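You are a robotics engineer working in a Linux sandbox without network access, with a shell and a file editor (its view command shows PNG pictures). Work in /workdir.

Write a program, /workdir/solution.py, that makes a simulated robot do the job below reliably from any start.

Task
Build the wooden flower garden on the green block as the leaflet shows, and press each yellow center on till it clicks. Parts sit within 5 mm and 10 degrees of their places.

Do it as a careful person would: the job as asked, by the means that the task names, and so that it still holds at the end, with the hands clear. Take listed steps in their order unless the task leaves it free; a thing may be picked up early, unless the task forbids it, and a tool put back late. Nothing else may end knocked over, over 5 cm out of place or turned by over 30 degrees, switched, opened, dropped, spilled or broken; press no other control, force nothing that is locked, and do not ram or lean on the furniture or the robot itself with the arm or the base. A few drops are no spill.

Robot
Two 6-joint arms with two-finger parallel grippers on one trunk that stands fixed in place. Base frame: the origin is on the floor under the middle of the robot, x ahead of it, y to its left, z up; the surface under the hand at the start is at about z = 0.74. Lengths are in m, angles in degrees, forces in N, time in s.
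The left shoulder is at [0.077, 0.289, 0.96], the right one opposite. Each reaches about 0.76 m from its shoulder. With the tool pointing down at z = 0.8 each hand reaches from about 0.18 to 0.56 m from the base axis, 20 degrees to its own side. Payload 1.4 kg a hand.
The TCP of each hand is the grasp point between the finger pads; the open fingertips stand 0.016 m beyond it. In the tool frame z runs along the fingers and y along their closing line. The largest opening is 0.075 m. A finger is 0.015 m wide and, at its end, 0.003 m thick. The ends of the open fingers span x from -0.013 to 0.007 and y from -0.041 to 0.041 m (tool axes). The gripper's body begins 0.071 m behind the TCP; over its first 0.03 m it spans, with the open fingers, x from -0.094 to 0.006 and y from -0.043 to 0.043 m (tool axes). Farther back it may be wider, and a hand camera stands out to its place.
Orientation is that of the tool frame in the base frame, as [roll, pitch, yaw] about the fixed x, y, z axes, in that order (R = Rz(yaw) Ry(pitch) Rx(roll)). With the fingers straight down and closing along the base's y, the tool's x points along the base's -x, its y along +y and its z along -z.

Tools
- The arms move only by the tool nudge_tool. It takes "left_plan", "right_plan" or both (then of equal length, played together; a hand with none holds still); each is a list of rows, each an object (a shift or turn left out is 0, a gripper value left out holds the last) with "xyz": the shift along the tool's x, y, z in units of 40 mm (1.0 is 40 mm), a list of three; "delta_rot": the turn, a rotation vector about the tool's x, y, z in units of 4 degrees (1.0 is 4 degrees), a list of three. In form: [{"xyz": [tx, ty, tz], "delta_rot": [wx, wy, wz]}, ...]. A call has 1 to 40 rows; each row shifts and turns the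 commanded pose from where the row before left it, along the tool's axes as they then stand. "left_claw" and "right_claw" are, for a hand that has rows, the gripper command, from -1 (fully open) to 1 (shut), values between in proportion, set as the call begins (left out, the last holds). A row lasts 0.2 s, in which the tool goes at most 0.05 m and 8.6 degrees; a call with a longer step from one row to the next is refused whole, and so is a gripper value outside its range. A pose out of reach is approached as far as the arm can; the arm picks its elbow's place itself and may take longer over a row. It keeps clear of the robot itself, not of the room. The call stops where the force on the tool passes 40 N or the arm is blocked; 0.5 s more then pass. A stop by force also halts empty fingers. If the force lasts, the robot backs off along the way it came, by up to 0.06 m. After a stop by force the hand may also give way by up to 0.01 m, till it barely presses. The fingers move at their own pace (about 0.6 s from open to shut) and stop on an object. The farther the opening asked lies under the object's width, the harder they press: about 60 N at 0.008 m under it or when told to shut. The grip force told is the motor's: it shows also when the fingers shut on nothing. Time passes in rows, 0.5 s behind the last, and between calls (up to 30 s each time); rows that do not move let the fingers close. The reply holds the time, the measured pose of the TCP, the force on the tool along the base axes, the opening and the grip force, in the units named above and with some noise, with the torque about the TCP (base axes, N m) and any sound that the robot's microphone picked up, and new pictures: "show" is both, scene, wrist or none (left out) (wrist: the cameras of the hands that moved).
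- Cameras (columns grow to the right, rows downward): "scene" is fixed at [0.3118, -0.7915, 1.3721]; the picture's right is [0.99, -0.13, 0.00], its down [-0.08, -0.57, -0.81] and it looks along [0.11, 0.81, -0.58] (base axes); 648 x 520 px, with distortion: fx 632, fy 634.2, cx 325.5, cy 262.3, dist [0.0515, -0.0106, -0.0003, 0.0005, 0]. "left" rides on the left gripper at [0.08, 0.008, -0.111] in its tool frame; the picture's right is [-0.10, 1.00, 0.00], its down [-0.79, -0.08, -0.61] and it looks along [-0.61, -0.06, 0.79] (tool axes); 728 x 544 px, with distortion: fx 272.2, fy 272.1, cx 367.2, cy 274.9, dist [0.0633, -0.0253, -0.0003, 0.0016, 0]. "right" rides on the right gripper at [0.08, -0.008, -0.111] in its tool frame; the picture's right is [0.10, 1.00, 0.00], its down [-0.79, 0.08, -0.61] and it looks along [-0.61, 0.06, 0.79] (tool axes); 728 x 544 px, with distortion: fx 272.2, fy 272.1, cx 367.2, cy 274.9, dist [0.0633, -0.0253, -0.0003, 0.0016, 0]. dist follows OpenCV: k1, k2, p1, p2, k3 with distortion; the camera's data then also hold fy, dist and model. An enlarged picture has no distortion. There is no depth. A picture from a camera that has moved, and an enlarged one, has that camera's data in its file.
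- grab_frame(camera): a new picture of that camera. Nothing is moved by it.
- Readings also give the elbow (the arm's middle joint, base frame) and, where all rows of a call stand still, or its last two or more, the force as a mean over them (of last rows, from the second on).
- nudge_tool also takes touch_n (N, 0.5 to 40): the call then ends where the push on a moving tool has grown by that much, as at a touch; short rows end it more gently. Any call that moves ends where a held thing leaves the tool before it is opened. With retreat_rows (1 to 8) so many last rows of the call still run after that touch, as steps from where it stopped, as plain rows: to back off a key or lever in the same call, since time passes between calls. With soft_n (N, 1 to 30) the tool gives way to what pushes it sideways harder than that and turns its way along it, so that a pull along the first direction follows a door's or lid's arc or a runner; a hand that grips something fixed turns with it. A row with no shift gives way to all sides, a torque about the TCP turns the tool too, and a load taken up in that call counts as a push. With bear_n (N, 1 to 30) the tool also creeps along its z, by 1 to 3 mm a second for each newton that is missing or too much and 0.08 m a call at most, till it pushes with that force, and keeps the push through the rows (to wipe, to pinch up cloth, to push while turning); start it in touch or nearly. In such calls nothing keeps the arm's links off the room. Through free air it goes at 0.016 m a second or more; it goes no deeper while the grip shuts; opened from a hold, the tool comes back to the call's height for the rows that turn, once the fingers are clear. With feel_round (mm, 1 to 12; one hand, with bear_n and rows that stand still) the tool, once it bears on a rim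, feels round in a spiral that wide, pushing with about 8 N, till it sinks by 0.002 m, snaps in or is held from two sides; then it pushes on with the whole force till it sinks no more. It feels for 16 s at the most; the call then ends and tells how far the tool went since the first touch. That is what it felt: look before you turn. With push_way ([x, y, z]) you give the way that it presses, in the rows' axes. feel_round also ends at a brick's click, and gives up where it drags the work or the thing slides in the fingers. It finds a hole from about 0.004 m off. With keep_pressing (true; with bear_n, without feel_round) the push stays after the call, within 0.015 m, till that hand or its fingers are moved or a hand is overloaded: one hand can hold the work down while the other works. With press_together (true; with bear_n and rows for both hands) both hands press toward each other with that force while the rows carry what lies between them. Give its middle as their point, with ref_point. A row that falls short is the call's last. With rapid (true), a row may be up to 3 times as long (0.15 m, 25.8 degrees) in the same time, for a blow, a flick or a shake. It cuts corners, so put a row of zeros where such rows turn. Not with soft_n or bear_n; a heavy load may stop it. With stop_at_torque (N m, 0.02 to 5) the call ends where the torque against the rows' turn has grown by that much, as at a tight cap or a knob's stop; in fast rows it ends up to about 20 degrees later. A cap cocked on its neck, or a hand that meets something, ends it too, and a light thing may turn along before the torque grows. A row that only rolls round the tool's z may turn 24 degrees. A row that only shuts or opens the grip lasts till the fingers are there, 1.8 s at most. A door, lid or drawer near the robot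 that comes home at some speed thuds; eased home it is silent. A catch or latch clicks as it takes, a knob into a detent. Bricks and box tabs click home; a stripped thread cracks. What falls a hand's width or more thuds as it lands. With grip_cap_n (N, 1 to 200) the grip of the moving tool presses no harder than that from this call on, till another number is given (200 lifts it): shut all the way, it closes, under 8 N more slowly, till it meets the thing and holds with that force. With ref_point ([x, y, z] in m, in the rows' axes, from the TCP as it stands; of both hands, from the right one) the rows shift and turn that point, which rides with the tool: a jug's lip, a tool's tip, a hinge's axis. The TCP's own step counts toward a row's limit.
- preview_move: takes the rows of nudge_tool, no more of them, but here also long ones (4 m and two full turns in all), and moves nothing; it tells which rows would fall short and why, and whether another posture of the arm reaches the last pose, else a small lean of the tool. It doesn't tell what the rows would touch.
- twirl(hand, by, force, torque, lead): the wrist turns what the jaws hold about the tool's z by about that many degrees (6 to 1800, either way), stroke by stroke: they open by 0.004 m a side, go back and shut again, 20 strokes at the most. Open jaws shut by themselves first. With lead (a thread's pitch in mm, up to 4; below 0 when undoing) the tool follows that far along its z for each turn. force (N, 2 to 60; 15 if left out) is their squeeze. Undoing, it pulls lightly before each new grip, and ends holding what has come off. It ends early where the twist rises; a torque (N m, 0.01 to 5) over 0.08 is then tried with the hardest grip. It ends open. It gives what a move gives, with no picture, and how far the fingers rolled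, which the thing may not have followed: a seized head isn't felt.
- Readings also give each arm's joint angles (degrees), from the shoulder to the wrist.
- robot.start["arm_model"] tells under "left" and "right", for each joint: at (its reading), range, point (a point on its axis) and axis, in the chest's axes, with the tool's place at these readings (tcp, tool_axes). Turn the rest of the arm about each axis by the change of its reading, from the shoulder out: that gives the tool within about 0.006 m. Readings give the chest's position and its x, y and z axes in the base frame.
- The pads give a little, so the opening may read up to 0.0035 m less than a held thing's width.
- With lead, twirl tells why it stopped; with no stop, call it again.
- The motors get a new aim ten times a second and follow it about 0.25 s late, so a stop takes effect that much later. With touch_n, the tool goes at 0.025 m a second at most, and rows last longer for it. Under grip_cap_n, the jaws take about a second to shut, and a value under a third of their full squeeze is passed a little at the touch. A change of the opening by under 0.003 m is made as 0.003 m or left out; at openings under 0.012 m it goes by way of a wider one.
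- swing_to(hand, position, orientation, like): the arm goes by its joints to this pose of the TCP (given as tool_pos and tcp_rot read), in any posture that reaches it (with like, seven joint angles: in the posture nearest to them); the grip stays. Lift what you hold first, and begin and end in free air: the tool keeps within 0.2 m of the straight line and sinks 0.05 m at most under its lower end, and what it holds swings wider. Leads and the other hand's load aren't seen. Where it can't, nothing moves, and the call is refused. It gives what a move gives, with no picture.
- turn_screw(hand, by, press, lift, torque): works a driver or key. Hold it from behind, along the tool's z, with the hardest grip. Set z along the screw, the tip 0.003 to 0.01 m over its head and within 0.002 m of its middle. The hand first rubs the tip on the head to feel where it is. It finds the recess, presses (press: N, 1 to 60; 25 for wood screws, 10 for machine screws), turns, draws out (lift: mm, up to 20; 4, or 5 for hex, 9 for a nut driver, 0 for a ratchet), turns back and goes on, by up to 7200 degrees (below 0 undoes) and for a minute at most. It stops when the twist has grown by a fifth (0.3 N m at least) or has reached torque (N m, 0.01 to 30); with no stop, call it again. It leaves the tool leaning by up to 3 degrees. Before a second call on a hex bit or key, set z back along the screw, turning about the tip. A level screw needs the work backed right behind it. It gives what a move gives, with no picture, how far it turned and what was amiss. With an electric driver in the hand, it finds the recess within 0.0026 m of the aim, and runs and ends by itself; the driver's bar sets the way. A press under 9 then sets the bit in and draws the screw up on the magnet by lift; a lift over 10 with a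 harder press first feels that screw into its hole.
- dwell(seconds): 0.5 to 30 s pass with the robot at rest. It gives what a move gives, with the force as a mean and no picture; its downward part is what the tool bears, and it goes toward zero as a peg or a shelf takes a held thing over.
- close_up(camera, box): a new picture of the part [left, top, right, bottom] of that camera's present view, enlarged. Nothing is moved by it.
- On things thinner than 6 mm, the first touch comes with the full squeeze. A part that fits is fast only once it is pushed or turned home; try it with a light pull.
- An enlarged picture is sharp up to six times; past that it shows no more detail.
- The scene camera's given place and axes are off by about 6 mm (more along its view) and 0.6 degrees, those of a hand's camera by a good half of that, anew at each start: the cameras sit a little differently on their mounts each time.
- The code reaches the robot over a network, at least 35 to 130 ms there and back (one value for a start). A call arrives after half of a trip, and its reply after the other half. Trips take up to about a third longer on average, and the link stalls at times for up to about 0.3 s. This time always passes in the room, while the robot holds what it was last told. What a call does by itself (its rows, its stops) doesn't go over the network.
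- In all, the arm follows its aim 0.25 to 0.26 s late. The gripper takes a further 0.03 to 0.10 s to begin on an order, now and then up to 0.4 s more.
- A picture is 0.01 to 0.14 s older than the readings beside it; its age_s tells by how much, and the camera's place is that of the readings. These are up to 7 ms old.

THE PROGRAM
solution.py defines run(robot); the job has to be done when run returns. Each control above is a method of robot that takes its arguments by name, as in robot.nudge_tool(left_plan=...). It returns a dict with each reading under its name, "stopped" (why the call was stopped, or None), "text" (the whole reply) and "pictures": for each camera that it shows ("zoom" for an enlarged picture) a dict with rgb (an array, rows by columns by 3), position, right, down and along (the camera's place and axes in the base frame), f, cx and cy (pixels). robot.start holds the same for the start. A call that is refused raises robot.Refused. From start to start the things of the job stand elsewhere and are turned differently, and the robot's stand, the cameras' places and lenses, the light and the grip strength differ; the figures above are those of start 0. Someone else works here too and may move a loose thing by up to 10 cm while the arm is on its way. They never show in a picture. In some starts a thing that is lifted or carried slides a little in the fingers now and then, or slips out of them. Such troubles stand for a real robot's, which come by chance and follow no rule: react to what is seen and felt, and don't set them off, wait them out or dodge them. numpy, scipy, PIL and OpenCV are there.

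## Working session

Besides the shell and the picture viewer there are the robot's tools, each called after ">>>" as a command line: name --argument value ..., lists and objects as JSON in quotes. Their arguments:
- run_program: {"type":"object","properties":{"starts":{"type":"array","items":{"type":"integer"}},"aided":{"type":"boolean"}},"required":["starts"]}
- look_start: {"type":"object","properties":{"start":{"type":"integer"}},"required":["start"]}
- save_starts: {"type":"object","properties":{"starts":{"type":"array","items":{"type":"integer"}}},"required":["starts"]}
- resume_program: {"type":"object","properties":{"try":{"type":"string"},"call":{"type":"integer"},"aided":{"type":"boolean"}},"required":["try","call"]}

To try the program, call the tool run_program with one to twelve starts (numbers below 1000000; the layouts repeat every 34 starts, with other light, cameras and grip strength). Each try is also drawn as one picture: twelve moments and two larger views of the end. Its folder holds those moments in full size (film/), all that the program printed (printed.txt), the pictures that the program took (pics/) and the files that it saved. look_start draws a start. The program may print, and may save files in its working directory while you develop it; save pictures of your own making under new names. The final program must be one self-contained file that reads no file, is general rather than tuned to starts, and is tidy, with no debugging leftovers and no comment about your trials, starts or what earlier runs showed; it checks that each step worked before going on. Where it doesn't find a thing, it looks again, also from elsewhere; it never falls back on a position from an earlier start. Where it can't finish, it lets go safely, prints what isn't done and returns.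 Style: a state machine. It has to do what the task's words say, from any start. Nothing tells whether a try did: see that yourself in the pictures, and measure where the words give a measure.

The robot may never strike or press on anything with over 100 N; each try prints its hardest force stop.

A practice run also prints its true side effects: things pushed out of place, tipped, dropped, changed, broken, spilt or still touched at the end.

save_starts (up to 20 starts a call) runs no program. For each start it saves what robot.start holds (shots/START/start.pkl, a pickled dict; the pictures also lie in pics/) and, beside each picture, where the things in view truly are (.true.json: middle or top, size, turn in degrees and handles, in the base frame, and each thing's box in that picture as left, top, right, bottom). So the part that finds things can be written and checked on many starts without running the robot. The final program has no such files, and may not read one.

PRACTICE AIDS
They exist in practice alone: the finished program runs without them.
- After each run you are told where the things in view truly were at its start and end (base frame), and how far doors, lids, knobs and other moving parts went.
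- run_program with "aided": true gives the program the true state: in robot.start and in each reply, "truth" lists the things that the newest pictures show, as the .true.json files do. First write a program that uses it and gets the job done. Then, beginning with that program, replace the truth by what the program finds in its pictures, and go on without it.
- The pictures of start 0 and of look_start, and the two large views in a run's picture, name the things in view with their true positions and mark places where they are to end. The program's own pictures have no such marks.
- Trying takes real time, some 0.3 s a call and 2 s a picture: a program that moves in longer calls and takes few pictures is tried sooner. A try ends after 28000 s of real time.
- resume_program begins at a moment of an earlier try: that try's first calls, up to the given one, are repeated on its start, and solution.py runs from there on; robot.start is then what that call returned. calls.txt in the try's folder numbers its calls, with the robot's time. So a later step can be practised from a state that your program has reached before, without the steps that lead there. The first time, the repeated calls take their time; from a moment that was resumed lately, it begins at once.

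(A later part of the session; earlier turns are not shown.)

```bash
cd /workdir && cat src/a_geometry.py src/b_shapes.py
```

```text
"""Builds the wooden flower garden on the green block, as its leaflet shows.

A state machine takes the parts in the leaflet's order.  Every part is found,
gripped, lined up and checked by fitting its known outline to the pictures of
the hand cameras.  The green block doubles as the target that calibrates the
arms.  Lengths are in m and angles in radians; 4 x 4 matrices are poses.
"""
import collections
import functools
import itertools
import operator

import cv2
import numpy as np
from scipy.ndimage import gaussian_filter1d
from scipy.spatial import ConvexHull, cKDTree
from scipy.spatial.transform import Rotation

MM = 0.001
DEG = np.pi / 180
TABLE = 0.74
UP = np.array([0.0, 0.0, 1.0])
inv = np.linalg.inv
norm = np.linalg.norm


# --------------------------------------------------------------------------
# Poses and the arms' kinematics
# --------------------------------------------------------------------------

def rot_x(a):
    c, s = np.cos(a), np.sin(a)
    return np.array([[1, 0, 0], [0, c, -s], [0, s, c]])


def rot_y(a):
    c, s = np.cos(a), np.sin(a)
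    return np.array([[c, 0, s], [0, 1, 0], [-s, 0, c]])


def rot_z(a):
    c, s = np.cos(a), np.sin(a)
    return np.array([[c, -s, 0], [s, c, 0], [0, 0, 1]])


def pose(place=(0, 0, 0), turn=None):
    T = np.eye(4)
    T[:3, 3] = place
    if turn is not None:
        T[:3, :3] = turn
    return T


def twist_pose(x):
    """The pose of a shift x[:3] and a rotation vector x[3:]."""
    return pose(x[:3], cv2.Rodrigues(np.array(x[3:6], float))[0])


def pose_twist(T):
    return np.r_[T[:3, 3], Rotation.from_matrix(T[:3, :3]).as_rotvec()]


def apply(T, points):
    return np.asarray(points, float) @ T[:3, :3].T + T[:3, 3]


def shifted(T, shift):
    return pose(T[:3, 3] + shift, T[:3, :3])


def yaw_of(T):
    return np.arctan2(T[1, 0], T[0, 0])


def tilt_of(T):
    return np.arccos(np.clip(T[2, 2], -1, 1))


def wrap(a, period=2 * np.pi):
    return (a + period / 2) % period - period / 2


def unit(v):
    return v / (norm(v, axis=-1, keepdims=True) + 1e-12)


def spread(shift, turn):
    """Covariance of a pose from its sigmas in mm and degrees, along its own axes."""
    return np.diag(np.r_[np.ones(3) * shift * MM, np.ones(3) * turn * DEG] ** 2)


def at_mm(x=0, y=0, z=0, yaw=0):
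    return pose(np.array([x, y, z]) * MM, rot_z(yaw))


def carry(T):
    """The matrix that takes a frame's twist over to a second frame, at T within it."""
    R, p = T[:3, :3], T[:3, 3]
    A = np.zeros((6, 6))
    A[:3, :3] = A[3:, 3:] = R.T
    A[:3, 3:] = R.T @ np.cross(np.eye(3), p).T
    return A


def between(A, B, share):
    """The pose that share of the straight way from A to B."""
    return A @ twist_pose(pose_twist(inv(A) @ B) * share)


def tool_turn(heading, lean):
    """Fingers down with the camera facing the heading, then leaned that way."""
    return rot_z(heading) @ rot_y(-lean) @ np.diag([-1.0, 1.0, -1.0])


HEEL, UPPER_ARM, FOREARM, ELBOW_BEND = 0.02, 0.264, 0.25224, 13.76 * DEG
WRIST, HAND, HAND_OFFSET = 0.0739, 0.1664, 0.044
JOINT_LOW = np.array([-75, -30, 26, -88, 15, -118]) * DEG
JOINT_HIGH = np.array([85, 112, 156, 88, 165, 118]) * DEG


def leeway(q):
    """How far the joint that is nearest to an end of its useful range is from it."""
    return -1.0 if q is None else min((q - JOINT_LOW).min(), (JOINT_HIGH - q).min())


def shoulder(side):
    """Side is 1 for the right arm and -1 for the left."""
    return np.array([0.06, -0.3 * side, 0.96])


def arm_chain(q, side):
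    """Places of shoulder, elbow, wrist and hand root, and the tool's pose."""
    swing = rot_z(side * q[0])
    angles = np.cumsum(q[1:4]) - [0, ELBOW_BEND, 0]
    lengths = np.array([UPPER_ARM, FOREARM, WRIST])
    out = np.cumsum(np.r_[HEEL, lengths * np.sin(angles)])
    high = np.cumsum(np.r_[0, lengths * np.cos(angles)])
    joints = shoulder(side) + np.outer(out, swing[:, 0]) + np.outer(high, UP)
    R = swing @ rot_y(angles[2]) @ rot_x(side * (q[4] - np.pi / 2)) @ rot_z(side * q[5])
    return joints, pose(joints[3] + R @ [HAND_OFFSET, 0, HAND], R)


def forward(q, side):
    return arm_chain(q, side)[1]


def inverse(T, side):
    """Joint angles for a tool pose with the elbow up, or None out of reach."""
    R = T[:3, :3]
    root = T[:3, 3] - R @ [HAND_OFFSET, 0, HAND] - shoulder(side)
    swing = np.arctan2(root[1], root[0])
    M = rot_z(-swing) @ R
    pitch = np.arctan2(M[0, 2], M[2, 2]) % (2 * np.pi)
    out = np.hypot(root[0], root[1]) - HEEL - WRIST * np.sin(pitch)
    high = root[2] - WRIST * np.cos(pitch)
    k = (out ** 2 + high ** 2 - UPPER_ARM ** 2 - FOREARM ** 2) / (2 * UPPER_ARM * FOREARM)
    if abs(k) > 1:
        return None
    bend = np.arccos(k)
    lift = np.arctan2(out, high) - np.arctan2(FOREARM * np.sin(bend), UPPER_ARM + FOREARM * np.cos(bend))
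    return np.array([side * swing, lift, bend + ELBOW_BEND, pitch - lift - bend - ELBOW_BEND,
                     np.pi / 2 - side * np.arcsin(M[1, 2]), side * np.arctan2(M[1, 0], M[1, 1])])


# --------------------------------------------------------------------------
# Shapes of the parts and of the hand, as unions of convex lumps (given in mm)
# --------------------------------------------------------------------------

class Shape:
    """Lumps with a colour each.  A shape with rims has a flat upper face with holes in it."""

    def __init__(self, colours, lumps, rims=()):
        pieces = [np.asarray(piece, float) * MM for piece in (*lumps, *rims)]
        self.points = np.vstack(pieces)
        numbers = np.split(np.arange(len(self.points)), np.cumsum([len(piece) for piece in pieces])[:-1])
        self.lumps, self.rims = numbers[:len(lumps)], numbers[len(lumps):]
        self.tops = [lump[self.points[lump, 2] == self.points[lump, 2].max()] for lump in self.lumps if rims]
        self.colours = [colours] * len(lumps) if isinstance(colours, str) else colours
        self.hulls = [ConvexHull(piece) for piece in pieces[:len(lumps)]]
        faces = [np.unique(hull.equations.round(6), axis=0) for hull in self.hulls]
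        self.faces, self.firsts = np.vstack(faces), np.cumsum([0] + [len(f) for f in faces[:-1]])
        self.corners = self.points[::1 + len(self.points) // 150]
        self.middle = (self.points.min(0) + self.points.max(0)) / 2
        self.radius = norm(self.points - self.middle, axis=1).max()

    def cloud(self):
        """Points spread over the surface."""
        triangles = np.vstack([hull.points[hull.simplices] for hull in self.hulls])
        shares = np.array([(i, j, 40 - i - j) for i in range(41) for j in range(41 - i)]) / 40
        points = np.vstack([self.points, (shares @ triangles).reshape(-1, 3)])
        cell = 9 * MM if self.radius > 0.1 else 5 * MM
        return points[np.unique(np.floor(points / cell), axis=0, return_index=True)[1]]

    @functools.lru_cache(maxsize=None)
    def core(self, colour):
        """Points a little way inside the lumps of a colour, towards their tops."""
        lumps = [self.points[lump] for lump, own in zip(self.lumps, self.colours) if own == colour]
        dice = np.random.default_rng(0)
        return np.vstack([dice.dirichlet(np.full(len(lump), 2.5 / len(lump)), 120 // len(lumps)) @ lump * 0.85
                          + lump.mean(0) * 0.15 for lump in lumps])

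    def gap(self, points):
        """About how far the nearest of the points is from the shape; negative inside."""
        points = points[norm(points - self.middle, axis=1) < self.radius + 0.04]
        if not len(points):
            return 0.04
        return np.maximum.reduceat(self.faces[:, :3] @ points.T + self.faces[:, 3:], self.firsts).min()

    def hides(self, eye, points, margin):
        """Which points an eye cannot see for this shape, grown by a margin."""
        rays = points - eye
        hidden = norm(np.cross(unit(rays), self.middle - eye), axis=1) < self.radius + margin
        if hidden.any():
            rate = self.faces[:, :3] @ rays[hidden].T + 1e-12
            reach = (margin - self.faces[:, 3] - self.faces[:, :3] @ eye)[:, None] / rate
            enter = np.maximum.reduceat(np.where(rate < 0, reach, 0), self.firsts)
            leave = np.minimum.reduceat(np.where(rate > 0, reach, 1), self.firsts)
            hidden[hidden] = ((enter > 0) & (enter < np.minimum(leave, 1))).any(0)
        return hidden


def turned(profile, at=(0, 0), sides=32):
    """A solid of revolution from (radius, height) pairs."""
    a = np.arange(sides) * 2 * np.pi / sides
    return np.vstack([np.c_[at[0] + r * np.cos(a), at[1] + r * np.sin(a), np.full(sides, z)] for r, z in profile])


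def dome(radius, base, rise):
    return [(radius * np.cos(a), base + rise * np.sin(a)) for a in np.linspace(0, 85 * DEG, 7)]


def prism(corners, low, high):
    return np.array([(x, y, z) for z in (low, high) for x, y in corners], float)


def box(xs, ys, zs):
    return np.array(list(itertools.product(xs, ys, zs)), float)


def stem_shape(height):
    return Shape('green', [turned([(2.5, height - 18), (2.5, height - 1.1), (1.4, height)], sides=20),
                           turned([(3.2, 0), (4, 0.8), (4, height - 18.8), (3.2, height - 18)], sides=20),
                           turned([(7, height - 64), (7, height - 60)], sides=24)])


def blossom_shape(colour):
    petals = [turned([(9.5, 0), (9.5, 9)], (18 * np.cos(a), 18 * np.sin(a)), 24) for a in np.arange(6) * 60 * DEG]
    return Shape(colour, petals + [turned([(18.5, 0), (18.5, 9)], sides=12)], [turned([(2.85, 9)], sides=16)])


def leaf_shape():
    edge = [(29.9, 0), (27.4, 4.1), (22.9, 7.9), (17, 9.9), (10.9, 8.9), (6, 7.35)]
    lobes = [prism([(side * x, flank * y) for x, y in edge for flank in (1, -1)], 0.1, 8.9) for side in (1, -1)]
    waist = prism([(i * x, j * y) for x, y in ((6, 7.35), (0, 7.9)) for i in (1, -1) for j in (1, -1)], 0.1, 8.9)
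    return Shape('green', lobes + [waist], [turned([(4.56, 8.9)], sides=16)])


def fence_shape():
    picket = ((-6, 24), (6, 24), (6, 52), (0, 60), (-6, 52))
    pickets = [[(18 * k + x, y, z) for y in (-3, 3) for x, z in picket] for k in range(-3, 4)]
    return Shape('white', pickets + [box((-60, 60), (-3, 3), zs) for zs in ((0, 24), (39, 46))])


# Cuts across a finger: z, x from and to, and its inner and outer face.
FINGER_CUTS = ((16, -4.7, 5.8, 0.2, 2.9), (14.7, -5.9, 6.8, 0.3, 3.1), (-12.5, -32.9, 7.5, 1.5, 6.2),
               (-28, -45.3, 7.4, 2.2, 12.8), (-53.8, -90.4, 7.4, 3.4, 24.9), (-62, -90.4, 7.4, 3.8, 24.9))


@functools.lru_cache(maxsize=None)
def finger_shape(opening, whole):
    """The fingers at an opening in mm, alone or with the whole hand and its camera."""
    def lump(cuts, side):
        return [(x, side * (opening / 2 + y), z) for z, *sizes in cuts for x in sizes[:2] for y in sizes[2:]]

    pieces = (FINGER_CUTS[:3], FINGER_CUTS[2:4], FINGER_CUTS[3:])
    lumps = [lump(cuts, side) for side in (1, -1) for cuts in pieces]
    if whole:
        wide = max(opening / 2 + 25, 43)
        lumps += [box((-94, 8), (-wide, wide), (-72, -56)), box((-94, 6), (-43, 43), (-101, -72)),
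                  box((-100, -12), (-32, 32), (-260, -101)), box((-12, 90), (-14, 14), (-140, -124)),
                  box((66, 108), (-24, 24), (-140, -100))]
    return Shape('dark', lumps)


STEM_HOLES = {'short': (-75, 28), 'long': (0, 28), 'middling': (75, 28)}
STEM_HEIGHTS = {'short': 103, 'long': 168, 'middling': 133}
TOADSTOOL_HOLE, FENCE_SLOT = (76, -31), (-35, -35)
HOLDER_PLACES = {'fence': (0, -22), 'long stem': (-75, 22), 'short stem': (-25, 22), 'middling stem': (25, 22)}

LAWN = Shape('lawn', [box((-115, 115), (-55, 55), (-26, 0))],
             [turned([(4.25, 0)], hole, 16) for hole in STEM_HOLES.values()]
             + [turned([(5.2, 0)], TOADSTOOL_HOLE, 16), box((-60.6, 60.6), (-3.36, 3.36), (0,)) + [*FENCE_SLOT, 0]])
HOLDER = Shape('wood', [box((-100, 100), (-40, 40), (-24, 0))], [turned([(5.4, 0)], (75, 22), 16)])
CENTER = Shape('yellow', [turned([(9.2, 0), (9.5, 0.3)] + dome(9.5, 8.5, 8.7), sides=24)])
TOADSTOOL = Shape(['white', 'red'], [turned([(4.2, 0), (5, 0.8), (5, 34)], sides=20),
                                     turned([(15, 33.8)] + dome(16.15, 36.1, 17.5))])
TRUNK = Shape('dark', [box((-200, 135), (-450, 450), (600, 870))]
              + [box((0, 135), (y - 70, y + 70), (870, 990)) for y in (-300, 300)])
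```

```bash
cd /workdir && cat src/c_vision.py src/d_belief.py src/e_arm.py
```

```text
# --------------------------------------------------------------------------
# Pictures, and fitting outlines to them
# --------------------------------------------------------------------------

# Hue (degrees) from, to; saturation from, to; and how gradually the saturation counts.
COLOURS = {
    'purple': (-115, -45, 0.26, 1.1, 0.1),
    'pink': (-46, -3, 0.22, 0.64, 0.1),
    'red': (-13, 12, 0.58, 1.1, 0.14),
    'wood': (19, 41, 0.39, 0.72, 0.3),
    'yellow': (33, 64, 0.46, 1.1, 0.15),
    'lawn': (55, 94, 0.30, 1.1, 0.1),
    'green': (91, 160, 0.22, 1.1, 0.1),
}


def ramp(x, at, width):
    return np.clip(0.5 + (x - at) / width, 0, 1)


def likeness(rgb, colour):
    """From 0 to 1, how well each pixel (floats of 0 to 255) has the named colour."""
    hue, sat, value = cv2.split(cv2.cvtColor(np.float32(rgb) / 255, cv2.COLOR_RGB2HSV))
    if colour == 'white':
        return (1 - ramp(sat, 0.35, 0.25)) * ramp(value, 0.2, 0.08)
    if colour in ('dark', 'hole'):
        return 1 - ramp(value, value.min(axis=1, keepdims=True) * 0.5 + value.max(axis=1, keepdims=True) * 0.5, 0.05)
    first, last, pale, vivid, soft = COLOURS[colour]
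    if colour == 'green':  # deep shade turns it olive
        first = first - 34 * (1 - ramp(value, 0.27, 0.16))
    off = np.abs(wrap(hue - (first + last) / 2, 360))
    return ((1 - ramp(off, (last - first) / 2, 6)) * ramp(sat, pale, soft) * (1 - ramp(sat, vivid, 0.1))
            * ramp(value * sat, 0.022, 0.016))


class Picture:
    def __init__(self, data):
        self.rgb = np.float32(data['rgb'])
        self.height, self.width = self.rgb.shape[:2]
        self.f = data['f']
        self.K = np.array([[self.f, 0, data['cx']], [0, data.get('fy', self.f), data['cy']], [0, 0, 1.0]])
        self.dist = np.array(data.get('dist', np.zeros(5)), float)
        u, _, v = np.linalg.svd(np.array([data['right'], data['down'], data['along']], float).T)
        self.told = pose(data['position'], u @ v)
        self.masks = {}

    def project(self, points):
        """Pixels of points that are given in the camera's frame."""
        depth = np.maximum(points[..., 2], 1e-3)
        x, y = points[..., 0] / depth, points[..., 1] / depth
        r = np.minimum(x * x + y * y, 3.2)
        k1, k2, p1, p2, k3 = self.dist
        gain = 1 + r * (k1 + r * (k2 + r * k3))
        return np.stack([self.K[0, 0] * (x * gain + 2 * p1 * x * y + p2 * (r + 2 * x * x)) + self.K[0, 2],
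                         self.K[1, 1] * (y * gain + p1 * (r + 2 * y * y) + 2 * p2 * x * y) + self.K[1, 2]], -1)

    def rays(self, pixels):
        flat = cv2.undistortPointsIter(np.asarray(pixels, float).reshape(-1, 1, 2), self.K, self.dist,
                                       None, None, (3, 25, 1e-6))[:, 0]
        return unit(np.c_[flat, np.ones(len(flat))])

    def shows(self, pixels, border=3):
        return ((pixels > border).all(-1) & (pixels[..., 0] < self.width - 1 - border)
                & (pixels[..., 1] < self.height - 1 - border))

    def mask(self, colour):
        if colour not in self.masks:
            self.masks[colour] = likeness(cv2.GaussianBlur(self.rgb, (0, 0), 0.7), colour) > 0.5
        return self.masks[colour]

    def edges(self, pixels, normals, reach, colour, crease):
        """Offsets along the normals at which the colour ends, or just changes at a crease; else nan."""
        step, depth = 0.5, int(min(7 + self.f / 150, 18))
        end = np.ceil(reach.max() + depth * step + 1)
        ticks = np.arange(-end, end + 0.1, step)
        grid = np.float32(pixels[:, None] + normals[:, None] * ticks[None, :, None])
        along = np.float32(normals[:, None, ::-1] * [1, -1])
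        cuts = sum(cv2.remap(self.rgb, grid + along * k, None, cv2.INTER_LINEAR, borderMode=cv2.BORDER_REPLICATE)
                   for k in (-1, 0, 1)) / 3
        like = likeness(cuts, colour)
        inside = np.max([np.roll(like, k, 1) for k in range(3, depth + 1)], 0)
        outside = np.mean([np.roll(like, -k, 1) for k in range(4, 8)], 0)
        if colour == 'green':  # the lawn behind a green part is much the lighter
            light = cuts.sum(2) + 10
            outside *= 1 - ramp(np.roll(light, -5, 1) / np.roll(light, 5, 1), 1.35, 0.3)
        change = inside - outside * np.where(crease, 0.2, 0.5 if colour == 'white' else 1)[:, None]
        slope = norm(gaussian_filter1d(cuts, 1.6, axis=1, order=1), axis=2)
        peak = (slope >= np.roll(slope, 1, 1)) & (slope > np.roll(slope, -1, 1))
        valid = peak & (change > 0.3) & (slope > 1.0) & (np.abs(ticks) <= reach[:, None]) & self.shows(grid, 2)
        score = valid * change * slope * np.exp(-(ticks / reach[:, None]) ** 2)
        rows, best = np.arange(len(pixels)), np.clip(score.argmax(1), 1, len(ticks) - 2)
        before, at, after = (slope[rows, best + k] for k in (-1, 0, 1))
        offset = ticks[best] + step * 0.5 * (before - after) / (before - 2 * at + after - 1e-6)
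        strongest = (slope * (np.abs(ticks - ticks[best, None]) < depth * step * 0.7)).max(1)
        return np.where((score[rows, best] > 0) & (at > 0.6 * strongest), offset, np.nan)


def cone(points):
    """Outline of a convex lump from the origin: corner numbers and outward plane normals."""
    rays = unit(points)
    axis = unit(rays.mean(0))
    across = unit(np.cross(axis, [0.3, 0.9, 0.1]))
    flat = np.c_[rays @ across, rays @ np.cross(axis, across)] / np.maximum(rays @ axis, 0.02)[:, None]
    order = cv2.convexHull(np.float32(flat * 1000), returnPoints=False).ravel()
    normals = unit(np.cross(rays[order], rays[np.roll(order, -1)]))
    return order, normals * -np.sign((normals @ axis).sum())


def covered(points, hulls, margin):
    """Which points (camera frame) lie in line with one of the cones, or within an angle of it."""
    rays, hidden = unit(points), np.zeros(len(points), bool)
    for normals in hulls:
        hidden |= (rays @ normals.T).max(1) < margin
    return hidden


class Outline:
    """Points on the outline of a shape at pose T in a picture's camera frame, where no screen hides it."""

    def __init__(self, picture, shape, T, screens=()):
        corners = apply(T, shape.points)
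        rays = unit(corners)
        groups = [(shape.lumps, shape.colours, False)]
        if T[:3, 2] @ unit(corners.mean(0)) < -0.2:
            groups += [(shape.tops, shape.colours, True), (shape.rims, ['hole'] * len(shape.rims), False)]
        loops, bodies = [], []
        for pieces, colours, crease in groups:
            hulls = [cone(corners[piece]) for piece in pieces]
            bodies = bodies or [normals for _, normals in hulls]
            for k, (order, normals) in enumerate(hulls):
                others = [other for j, (_, other) in enumerate(hulls) if j != k]
                loops.append((pieces[k][order], normals, colours[k], others, crease))
        found = []
        for first, normals, colour, others, crease in loops:
            ends = corners[first], corners[np.roll(first, -1)]
            run = np.r_[0, np.cumsum(norm(rays[first] - rays[np.roll(first, -1)], axis=1))]
            count = int(np.clip(run[-1] * picture.f / 4, 14, 500))
            at = (np.arange(count) + 0.5) * run[-1] / count
            edge = np.searchsorted(run, at) - 1
            way = (ends[1] - ends[0])[edge]
            points = ends[0][edge] + way * ((at - run[edge]) / np.diff(run)[edge])[:, None]
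            beside = unit(points) + normals[edge] * 2 / picture.f
            keep = ~covered(beside, others, 0) & (points[:, 2] > 0.015)
            if crease:
                keep &= covered(points, bodies, -1.0 / picture.f)
            found.append((points[keep], way[keep], normals[edge][keep], np.full(keep.sum(), colour, object),
                          np.full(keep.sum(), crease)))
        points, way, normals, colours, creases = (np.concatenate(column) for column in zip(*found))
        pixels = picture.project(points)
        keep = picture.shows(pixels)
        for screen, place in screens:
            back = inv(place)
            keep[keep] = ~screen.hides(back[:3, 3], apply(back, points[keep]), 0.7 * MM + 0.3 / picture.f)
        points, way, normals = points[keep], way[keep], normals[keep]
        self.pixels, self.colours, self.creases = pixels[keep], colours[keep], creases[keep]
        self.faint = self.creases | (self.colours != shape.colours[-1])
        across = unit(picture.project(points + 1e-4 * unit(way)) - self.pixels)[:, ::-1] * [1, -1]
        outward = picture.project(points + 1e-4 * normals) - self.pixels
        self.normals = across * np.sign((outward * across).sum(1))[:, None]
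        self.picture, self.points, self.T = picture, apply(inv(T), points), T

    def slopes(self):
        """How fast each point moves along its normal with each part of the shape's twist."""
        moved = [self.picture.project(apply(self.T @ twist_pose(step), self.points)) for step in np.eye(6) * 1e-5]
        return ((np.array(moved) - self.pixels) * self.normals).sum(2).T / 1e-5

    def measure(self, reach):
        offsets = np.full(len(self.points), np.nan)
        for colour in set(self.colours):
            own = self.colours == colour
            offsets[own] = self.picture.edges(self.pixels[own], self.normals[own], reach[own], colour,
                                              self.creases[own])
        return offsets


class Fit:
    """The pose T of a shape in the camera's frame that best explains a picture.

    It weighs in a guess and its covariance, and searches no wider than the covariance
    `scope`.  Afterwards `support` is the share of the outline found where it should be.
    """

    def __init__(self, picture, shape, guess, cov, screens=(), start=None, scope=None):
        self.T = guess if start is None else start
        self.cov, self.support, self.count, self.expected = cov, 0.0, 0, 0
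        self.guess, self.trust, self.grain = guess, inv(cov), 0.2 + picture.f / 4000
        for loose in (2.2, 1.3, 0.7, 0.35, 0.15, 0.05, 0.0, 0.0):
            self.outline = Outline(picture, shape, self.T, screens)
            self.expected = len(self.outline.points)
            if self.expected < 6:
                self.support, self.count = 0.0, 0
                return
            slopes = self.outline.slopes()
            doubts = [np.einsum('ij,jk,ik->i', slopes, limit, slopes) for limit in (cov, scope) if limit is not None]
            doubt = np.minimum(np.sqrt(np.min(doubts, 0)), 30) * loose
            self.offsets = self.outline.measure(doubt + 1.5 + 4 * self.grain)
            self.improve(slopes, doubt, 1 if loose else self.support ** 3)

    def improve(self, slopes, doubt, faith):
        """Robust least squares for the pose and for a slight swelling of the outline."""
        rim = self.outline.colours == 'hole'
        rows = np.c_[slopes, np.where(rim, 0, 0.5 * self.grain)]
        grains = np.where(rim, 2.0, 1.0) * self.grain
        widths = np.maximum(grains * 1.5, doubt * 0.25)
        seen = np.isfinite(self.offsets)
        offsets = np.where(seen, self.offsets, 0)
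        prior = np.eye(7)
        prior[:6, :6] = self.trust
        pull = prior @ np.r_[pose_twist(inv(self.T) @ self.guess), 0]
        step = np.zeros(7)
        for slack in (4, 2, 1.3, 1, 1):
            miss = (offsets - rows @ step) / (widths * slack)
            weight = faith * seen / (2 + len(seen) / 60) / np.maximum(grains, widths / 2) ** 2 / (1 + miss ** 2) ** 1.5
            knowledge = rows.T @ (rows * weight[:, None]) + prior
            step = np.linalg.solve(knowledge, rows.T @ (weight * offsets) + pull)
        good = seen & (np.abs(offsets - rows @ step) < 3 * grains)
        self.T = self.T @ twist_pose(step)
        self.cov = inv(knowledge)[:6, :6]
        self.count, self.support = int(good.sum()), good.sum() / max((good | ~self.outline.faint).sum(), 1)

# --------------------------------------------------------------------------
# What the program believes: one Kalman filter over arms, cameras and things
# --------------------------------------------------------------------------

class Belief:
    def __init__(self):
        self.frames, self.cov = [], np.zeros((0, 0))

    def admit(self, frame, size):
        self.frames.append(frame)
        self.cov = np.pad(self.cov, (0, size))
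        return slice(len(self.cov) - size, len(self.cov))

    def relation(self, camera, body):
        """The body's pose in the camera's frame, its covariance, and the gain of a sight of it."""
        T = inv(camera.world()) @ body.world()
        levers = body.levers() - carry(T) @ camera.levers()
        cov = levers @ self.cov @ levers.T + spread(0.1, 0.08)
        return T, cov, self.cov @ levers.T @ inv(cov)

    def learn(self, camera, body, fit, for_good=True):
        """Take in a fit; if not for good, it moves the estimates but makes them no surer."""
        T, cov, gain = self.relation(camera, body)
        step = gain @ pose_twist(inv(T) @ fit.T)
        for frame in self.frames:
            frame.correct(step[frame.slot])
        if for_good:
            self.cov -= gain @ (cov - fit.cov) @ gain.T
            self.cov = (self.cov + self.cov.T) / 2


class Frame:
    """An uncertain pose within a parent frame, or within the base frame."""

    def __init__(self, belief, size=6):
        self.belief, self.slot = belief, belief.admit(self, size)
        self.parent, self.local = None, np.eye(4)

    def put(self, parent, local, cov):
        """Forget what was known and start again from this pose."""
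        self.parent, self.local = parent, local
        self.belief.cov[self.slot, :] = self.belief.cov[:, self.slot] = 0
        self.doubt(cov)

    def doubt(self, cov):
        self.belief.cov[self.slot, self.slot] += cov

    def world(self):
        return self.parent.world() @ self.local if self.parent else self.local

    def levers(self):
        """How this frame's twist depends on all that the filter estimates."""
        levers = carry(self.local) @ self.parent.levers() if self.parent else np.zeros((6, len(self.belief.cov)))
        levers[:, self.slot] += np.eye(6)
        return levers

    def correct(self, step):
        self.local = self.local @ twist_pose(step)

# --------------------------------------------------------------------------
# An arm: moving it in spite of soft joints, and knowing where it truly is
# --------------------------------------------------------------------------

FULL_OPENING = 0.075
FRICTION_LAG = np.array([[-0.2, -0.85, -0.45, -0.45, -0.33, -0.35], [0.13, 0.6, 0.6, 0.25, 0.27, 0.28]]) * DEG
BACKLASH = np.array([0.115, 0.04, 0.01, 0.02, 0.05, 0.045]) * DEG
SAG = np.array([0, 0.045, 0, 0.45, 0.7, 0]) * DEG
WANDER = np.array([0.07, 0.05, 0.05, 0.1, 0.1, 0.12]) * DEG
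ARM_DOUBT = np.diag(np.r_[np.array([1.5, 1.5, 1.5, 2.2, 2.2, 2.2, 0, 0.04, 0.04, 0.25, 0.4, 0]) * DEG, WANDER,
                          np.full(3, 4 * MM), np.full(3, 0.6 * DEG)] ** 2)


def weight_torques(q, side):
    """Roughly what the arm's own weight puts on each joint, in N m."""
    joints, T = arm_chain(q, side)
    masses = np.vstack([joints, apply(T, [-0.04, 0, -0.1])])
    levers = [np.cross(masses[k + 1:] - joints[k], -UP).T @ [12.3, 6.2, 7.0, 6.9][k:] for k in range(4)]
    across = rot_z(side * q[0])[:, 1]
    axes = [across] * 3 + [side * np.cross(across, unit(joints[3] - joints[2]))]
    return np.r_[0, np.einsum('ij,ij->i', levers, axes), 0]


class Arm(Frame):
    """The tool's frame.

    The filter estimates what the readings miss: per joint an offset, a sag under
    weight and an error that wanders with the posture, and the shoulder's true pose.
    """

    def __init__(self, robot, belief, name):
        super().__init__(belief, 24)
        self.robot, self.name, self.side = robot, name, 1 if name == 'right' else -1
        self.errors = np.r_[np.zeros(6), SAG, np.zeros(12)]
        self.doubt(ARM_DOUBT)
        self.lag, self.loose, self.q = FRICTION_LAG.copy(), np.zeros(6), None
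        self.read(robot.start)
        self.aim = self.told

    def true_pose(self, q, errors=None):
        offset, sag, wander, mount = (self.errors if errors is None else errors).reshape(4, 6)
        T = forward(q + self.loose + offset + wander + sag * weight_torques(q, self.side), self.side)
        return shifted(twist_pose(mount) @ shifted(T, -shoulder(self.side)), shoulder(self.side))

    def posture(self, T):
        """The readings at which the tool is truly at T, or None out of reach."""
        told = T
        for _ in range(3):
            q = inverse(told, self.side)
            if q is None:
                return None
            told = told @ inv(self.true_pose(q)) @ T
        return inverse(told, self.side)

    def world(self):
        return self.true_pose(self.q)

    def levers(self):
        levers, back = np.zeros((6, len(self.belief.cov))), inv(self.world())
        levers[:, self.slot] = np.transpose([pose_twist(back @ self.true_pose(self.q, self.errors + step)) / 1e-5
                                             for step in np.eye(24) * 1e-5])
        return levers

    def correct(self, step):
        self.errors = self.errors + step

    def arrive(self, q):
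        """Account for a change of the joint readings."""
        if self.q is not None:
            self.loose = np.clip(self.loose - (q - self.q), -BACKLASH, BACKLASH)
            travel = np.abs(q - self.q)
            kept = np.exp(-travel.max() / (25 * DEG)) * (1 - 0.25 * np.minimum(travel / (0.3 * DEG), 1))
            own = np.arange(12, 18) + self.slot.start
            self.errors[12:18] *= kept
            self.belief.cov[own, :] *= kept[:, None]
            self.belief.cov[:, own] *= kept
            self.belief.cov[own, own] += (1 - kept ** 2) * WANDER ** 2
        self.q = q

    def read(self, reply):
        name = self.name
        turn = Rotation.from_euler('xyz', reply[name + '_tcp_rot'], degrees=True).as_matrix()
        self.told = pose(reply[name + '_tool_pos'], turn)
        q = inverse(self.told, self.side)
        self.arrive(np.delete(reply[name + '_joint angles'], 2) * DEG if q is None else q)
        self.opening, self.squeeze = reply[name + '_opening'], reply[name + '_finger_force']
        self.force, self.reply = np.array(reply[name + '_ft_force']), reply

    def send(self, aims, still=0, **options):
        """Take the commanded pose through the aims, one row each.  False if that was cut short."""
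        aims = list(aims) + [aims[-1] if len(aims) else self.aim] * still
        for first in range(0, len(aims), 40):
            rows = []
            for aim in aims[first:first + 40]:
                step = pose_twist(inv(self.aim) @ aim)
                rows.append({'xyz': (step[:3] / 0.04).tolist(), 'delta_rot': (step[3:] / (4 * DEG)).tolist()})
                self.aim = aim
            self.read(self.robot.nudge_tool(**{self.name + '_plan': rows}, **options))
            if self.reply['stopped'] or 'out of reach' in self.reply['text']:
                self.aim = self.told
                return False
        return True

    def follow(self, path, stride=0.04, **options):
        """Go through joint postures.  Each command leads by what friction makes its joint lag."""
        here, command = self.q, inverse(self.aim, self.side)
        command, aims = here if command is None else command, [self.aim]
        for goal in path:
            self.arrive(here)
            travel, forth = np.abs(goal - here), (goal > here).astype(int)
            lead = np.where(travel > 0.04 * DEG, self.lag[forth, range(6)], command - here)
            for target, length in ((here + lead, 0.04), (goal + lead, stride)):
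                ends = [forward(command + (target - command) * share, self.side) for share in np.linspace(0, 1, 5)]
                steps = np.array([pose_twist(inv(a) @ b) for a, b in zip(ends, ends[1:])])
                rows = 4 * max(norm(steps[:, :3], axis=1).max(), norm(steps[:, 3:], axis=1).max() / 3.3) / length
                shares = np.linspace(0, 1, int(rows) + 2)[1:] if rows > 0.002 else []
                aims += [forward(command + (target - command) * share, self.side) for share in shares]
                command = target
            start, here = here, goal
        done = self.send(aims[1:], **{'still': 1, **options})
        if done:
            slid = (travel > 0.3 * DEG) & ((self.q - start) * (goal - start) > 0)
            self.lag[forth, range(6)] += 0.7 * slid * np.clip(goal - self.q, -0.5 * DEG, 0.5 * DEG)
        return done
```

```bash
cd /workdir && cat src/f_things.py src/g_sight.py
```

```text
# --------------------------------------------------------------------------
# The things of the job
# --------------------------------------------------------------------------

HOLE_DEPTH = 18
CELL = 2 * MM


class Rest:
    """A way in which a shape can lie on the table, and its coloured footprint from above."""

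    def __init__(self, shape, colour, turn, symmetry):
        self.symmetry = symmetry
        self.T = pose([0, 0, TABLE - (shape.points @ turn[2]).min()], turn)
        lumps = [apply(self.T, shape.points[lump]) for lump, own in zip(shape.lumps, shape.colours) if own == colour]
        corners = np.vstack(lumps)
        middle = (corners.min(0) + corners.max(0)) / 2
        self.T[:2, 3] -= middle[:2]
        self.height = (middle[2] + corners[:, 2].max()) / 2
        self.lumps = [(lump - middle)[:, :2] for lump in lumps]
        self.reach = max(norm(lump, axis=1).max() for lump in self.lumps)
        steps = int(np.ceil(2 * np.pi / symmetry * self.reach / (7 * MM)))
        self.yaws = np.arange(steps) * 2 * np.pi / symmetry / steps

    @functools.lru_cache(maxsize=None)
    def stamp(self, yaw):
        """A filter that answers 1 where the colour fills the footprint and not the band around it."""
        half = int(self.reach / CELL) + 7
        inside = np.zeros((2 * half + 1, 2 * half + 1), np.uint8)
        for lump in self.lumps:
            cells = lump @ rot_z(yaw)[:2, :2].T / CELL + half
            cv2.fillConvexPoly(inside, cv2.convexHull(np.int32(cells[:, ::-1] * 8)), 1, shift=3)
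        away = cv2.distanceTransform(1 - inside, cv2.DIST_L2, 3)
        band = (away > 2) & (away < 6)
        return np.float32(inside / inside.sum() - band / band.sum())


class Kind:
    """What things of a kind share.  Symmetry is the number of equal turns about the upright axis.

    A hold is the place of the finger pads (mm), the hand's heading (degrees) and the width (mm).
    """

    def __init__(self, shape, colour, symmetry, holds=(), lying=(), stands=True):
        self.shape, self.colour, self.symmetry, self.holds = shape, colour, symmetry, holds
        self.support = 0.5 if colour in ('wood', 'white') else 0.68
        self.rests = [Rest(shape, colour, np.eye(3), symmetry)] * stands
        self.rests += [Rest(shape, colour, turn, 1) for turn in lying]


ROUND = 24
KINDS = {
    'lawn': Kind(LAWN, 'lawn', 1),
    'holder': Kind(HOLDER, 'wood', 1),
    'fence': Kind(fence_shape(), 'white', 2, [((x, 0, 47), 0, 6) for x in (-54, -36, -18, 0, 18)], stands=False),
    'toadstool': Kind(TOADSTOOL, 'red', ROUND, [((0, 0, 36), 0, 32)]),
    'leaf': Kind(leaf_shape(), 'green', 2, [((0, 0, 8), 90, 60), ((-17, 0, 8), 0, 20), ((17, 0, 8), 0, 20)]),
    'center': Kind(CENTER, 'yellow', ROUND, [((0, 0, 8), 0, 19)]),
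    **{name + ' stem': Kind(stem_shape(height), 'green', ROUND, [((0, 0, height - 36), 0, 8)], stands=False)
       for name, height in STEM_HEIGHTS.items()},
    **{colour + ' blossom': Kind(blossom_shape(colour), colour, 6, [((0, 0, 8), 90, 55)])
       for colour in ('pink', 'purple', 'red')},
}


class Thing(Frame):
    """A block or part.  Its parent is the hand or thing that carries it; on the table it has none."""

    def __init__(self, belief, name):
        super().__init__(belief)
        self.name, self.kind, self.shape = name, KINDS[name], KINDS[name].shape
        self.eyes, self.placed, self.packed = [], False, name in HOLDER_PLACES

    @property
    def found(self):
        return bool(self.eyes) and (not isinstance(self.parent, Thing) or self.parent.found)

    @property
    def certain(self):
        """Seen from two places well apart, which rules out a likeness printed on the leaflet."""
        return self.found and (self.parent is not None or norm(np.ptp(self.eyes, axis=0)) > 0.04)

    def lay(self, T, shift=60, turn=25):
        """Believe it to lie on the table at T, give or take so many mm and degrees."""
        lever = carry(pose(T[:3, 3] - apply(T, self.shape.middle), T[:3, :3]))
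        self.put(None, T, lever @ spread([shift, shift, 0.3], [0.15, 0.15, turn]) @ lever.T)

    def handy(self):
        """The pose to grip it at.  The fence has play in the holder and is tipped away from the stems."""
        if self.name != 'fence' or not self.packed:
            return self.world()
        return self.world() @ at_mm(z=9) @ pose(turn=rot_x(4 * DEG)) @ at_mm(z=-9)

    def cloud(self):
        return apply(self.world(), self.shape.cloud)

# --------------------------------------------------------------------------
# Seeing: keeping the belief in step with the pictures
# --------------------------------------------------------------------------

SEARCH_GRID = np.stack(np.meshgrid(np.arange(0.14, 0.76, CELL), np.arange(-0.66, 0.46, CELL), 0, indexing='ij'),
                       -1)[:, :, 0]


def peaks(answers, least, apart):
    """The cells of the highest few answers."""
    for _ in range(4):
        row, column = np.unravel_index(answers.argmax(), answers.shape)
        if answers[row, column] < least:
            return
        yield row, column
        cv2.circle(answers, (int(column), int(row)), int(apart / CELL) + 2, 0, -1)


class Hand(Arm):
    """An arm with its camera, whose true mount is found from how the fingers show."""

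    def __init__(self, robot, belief, name):
        super().__init__(robot, belief, name)
        picture = Picture(robot.start['pictures'][name])
        self.camera, self.has_bearings = Frame(belief), False
        self.camera.put(self, inv(self.told) @ picture.told, spread(3, 0.35))
        guess, cov, _ = belief.relation(self.camera, self)
        palm = Shape('dark', [box((-99, 9), (-70, 70), (-100, -42))])
        fit = Fit(picture, finger_shape(round(self.opening / MM), False), guess, cov, [(palm, guess)])
        if fit.support > 0.5:
            belief.learn(self.camera, self, fit)

    @property
    def shape(self):
        return finger_shape(round(self.opening / MM), True)


class View:
    """One picture of a hand's camera, held against the believed things."""

    def __init__(self, hand, data, things):
        self.hand, self.picture, self.things = hand, Picture(data), things
        self.belief, self.camera = hand.belief, hand.camera

    def screens(self, thing):
        back = inv(self.camera.world())
        others = [other for other in self.things if other.found and other is not thing]
        return [(other.shape, back @ other.world()) for other in (self.hand, *others)]

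    def sees(self, points, screens):
        """Which points of the camera's frame are in the picture and behind no screen."""
        free = self.picture.shows(self.picture.project(points)) & (points[:, 2] > 0.02)
        for screen, place in screens:
            back = inv(place)
            free[free] = ~screen.hides(back[:3, 3], apply(back, points[free]), 0.5 * MM)
        return free

    def filled(self, thing, T=None):
        """The share of a thing that is in sight, and the share of that which shows its colour."""
        T = inv(self.camera.world()) @ thing.world() if T is None else T
        points = apply(T, thing.shape.core(thing.kind.colour))
        free = self.sees(points + unit(points) * -4 * MM, self.screens(thing))
        if not free.any():
            return 0.0, 0.0
        columns, rows = np.int32(self.picture.project(points[free]) + 0.5).T
        return free.mean(), self.picture.mask(thing.kind.colour)[rows, columns].mean()

    def fit(self, thing, restarts=0, start=None):
        """The best fit of a thing near where it is believed to be, or near a start.  None if it is poor."""
        guess, cov, _ = self.belief.relation(self.camera, thing)
        scope = None if start is None else spread(3 + 40 * thing.shape.radius, 4)
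        screens, dice = self.screens(thing), np.random.default_rng(0)
        best = Fit(self.picture, thing.shape, guess, cov, screens, start, scope)
        for _ in range(restarts):
            if 0.25 < best.support < 0.95:
                start = best.T @ twist_pose(dice.multivariate_normal(np.zeros(6), best.cov * 100))
                other = Fit(self.picture, thing.shape, guess, cov, screens, start, best.cov * 400)
                best = max(best, other, key=lambda fit: fit.count)
        change = pose_twist(inv(guess) @ best.T)
        good = best.support > thing.kind.support and best.count >= 9 and change @ inv(cov) @ change < 45
        return best if good else None

    def observe(self, thing, restarts=0, start=None):
        """Fit a thing and learn from it.  A large correction is fitted anew before it counts."""
        fit = self.fit(thing, restarts, start)
        if fit and norm(pose_twist(inv(fit.guess) @ fit.T)[3:5]) > 1.5 * DEG:
            self.belief.learn(self.camera, thing, fit, for_good=False)
            fit = self.fit(thing, restarts, fit.T) or fit
        if fit:
            self.belief.learn(self.camera, thing, fit)
            thing.eyes.append(self.camera.world()[:3, 3])
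        return fit

    def guesses(self, thing):
        """Sets of rival poses on the table where a thing's colour has the form of its footprint."""
        picture, back = self.picture, inv(self.camera.world())
        mask = np.float32(picture.mask(thing.kind.colour))
        for other in self.things:
            if other.found and other is not thing and other.kind.colour == thing.kind.colour:
                pixels = picture.project(apply(back @ other.world(), other.shape.points))
                for lump in other.shape.lumps:
                    cv2.fillConvexPoly(mask, cv2.convexHull(np.int32(np.clip(pixels[lump], -3000, 3000))), 0)
        for rest in thing.kind.rests:
            grid = apply(back, SEARCH_GRID + rest.height * UP)
            above = cv2.remap(mask, np.float32(picture.project(grid)), None, cv2.INTER_LINEAR) * (grid[..., 2] > 0.03)
            answers = np.array([cv2.filter2D(above, -1, rest.stamp(yaw), borderType=cv2.BORDER_CONSTANT)
                                for yaw in rest.yaws])
            for cell in peaks(answers.max(0), 0.42 if thing.name != 'holder' else 0.3, rest.reach):
                yaw = rest.yaws[answers[:, cell[0], cell[1]].argmax()]
                yield [pose(SEARCH_GRID[cell], rot_z(yaw + flip)) @ rest.T
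                       for flip in ((0, np.pi) if rest.symmetry == 1 else (0,))]

    def merit(self, thing, fit):
        """How well the picture bears a fit out.  The holder is known best by the stems that stand in it."""
        stems = [other.name for other in self.things if other.packed and 'stem' in other.name]
        if not fit or thing.name != 'holder' or not stems:
            return fit.count * fit.support if fit else 0
        posts = [(*HOLDER_PLACES[name], z) for name in stems for z in range(6, 50, 4)]
        pixels = self.picture.project(apply(fit.T, np.array(posts) * MM))
        columns, rows = np.int32(pixels[self.picture.shows(pixels)] + 0.5).T
        return fit.count * (self.picture.mask('green')[rows, columns].sum() / len(posts) - 0.3)

    def find(self, thing):
        """Search for a thing whose place is not known."""
        back, holder = inv(self.camera.world()), self.things[1]
        if thing.packed and holder.found:
            play = spread(0.6, [1.2, 0.3, 0.5] if thing.name == 'fence' else 2.5)
            thing.put(holder, at_mm(*HOLDER_PLACES[thing.name], -HOLE_DEPTH), play)
            if self.filled(thing)[1] > 0.3 and self.observe(thing, 2):
                return True
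        for rivals in self.guesses(thing):
            fits = []
            for T in rivals:
                thing.lay(T)
                fits.append(self.fit(thing, 3, back @ T))
            merits = [self.merit(thing, fit) for fit in fits]
            best = np.argmax(merits)
            if merits[best] > 0:
                sight, coloured = self.filled(thing, fits[best].T)
                thing.lay(rivals[best])
                if sight > 0.6 and coloured > thing.kind.support - 0.15 and self.observe(thing, 0, fits[best].T):
                    return True
        return False

    def take_bearings(self, lawn):
        """The lawn block tells how far off a hand's readings are.  False if this picture cannot be trusted."""
        if not lawn.found:
            return self.find(lawn)
        if self.observe(lawn, 2):
            return True
        if self.hand.has_bearings and self.filled(lawn)[0] < 0.5:
            return True
        for rivals in self.guesses(lawn):
            T = min(rivals, key=lambda T: abs(wrap(yaw_of(T) - yaw_of(lawn.world()))))
            start = inv(self.camera.world()) @ T
            for _ in range(2):
                if self.observe(lawn, 3, start):
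                    return True
                self.hand.doubt(ARM_DOUBT / 10)
                lawn.doubt(spread([40, 40, 0], [0, 0, 15]))
        return False

    def review(self):
        """Check every thing that is not in a hand or in its place, and search for the missing."""
        if not self.take_bearings(self.things[0]):
            return
        self.hand.has_bearings = True
        loose = [thing for thing in self.things[1:] if not thing.placed and not isinstance(thing.parent, Hand)]
        for thing in loose:
            if thing.found and not self.observe(thing):
                sight, coloured = self.filled(thing)
                if sight > 0.6 and coloured < 0.3 or sight > 0.8 and not thing.certain:
                    thing.eyes = []
        for thing in loose:
            if not thing.found:
                self.find(thing)
```

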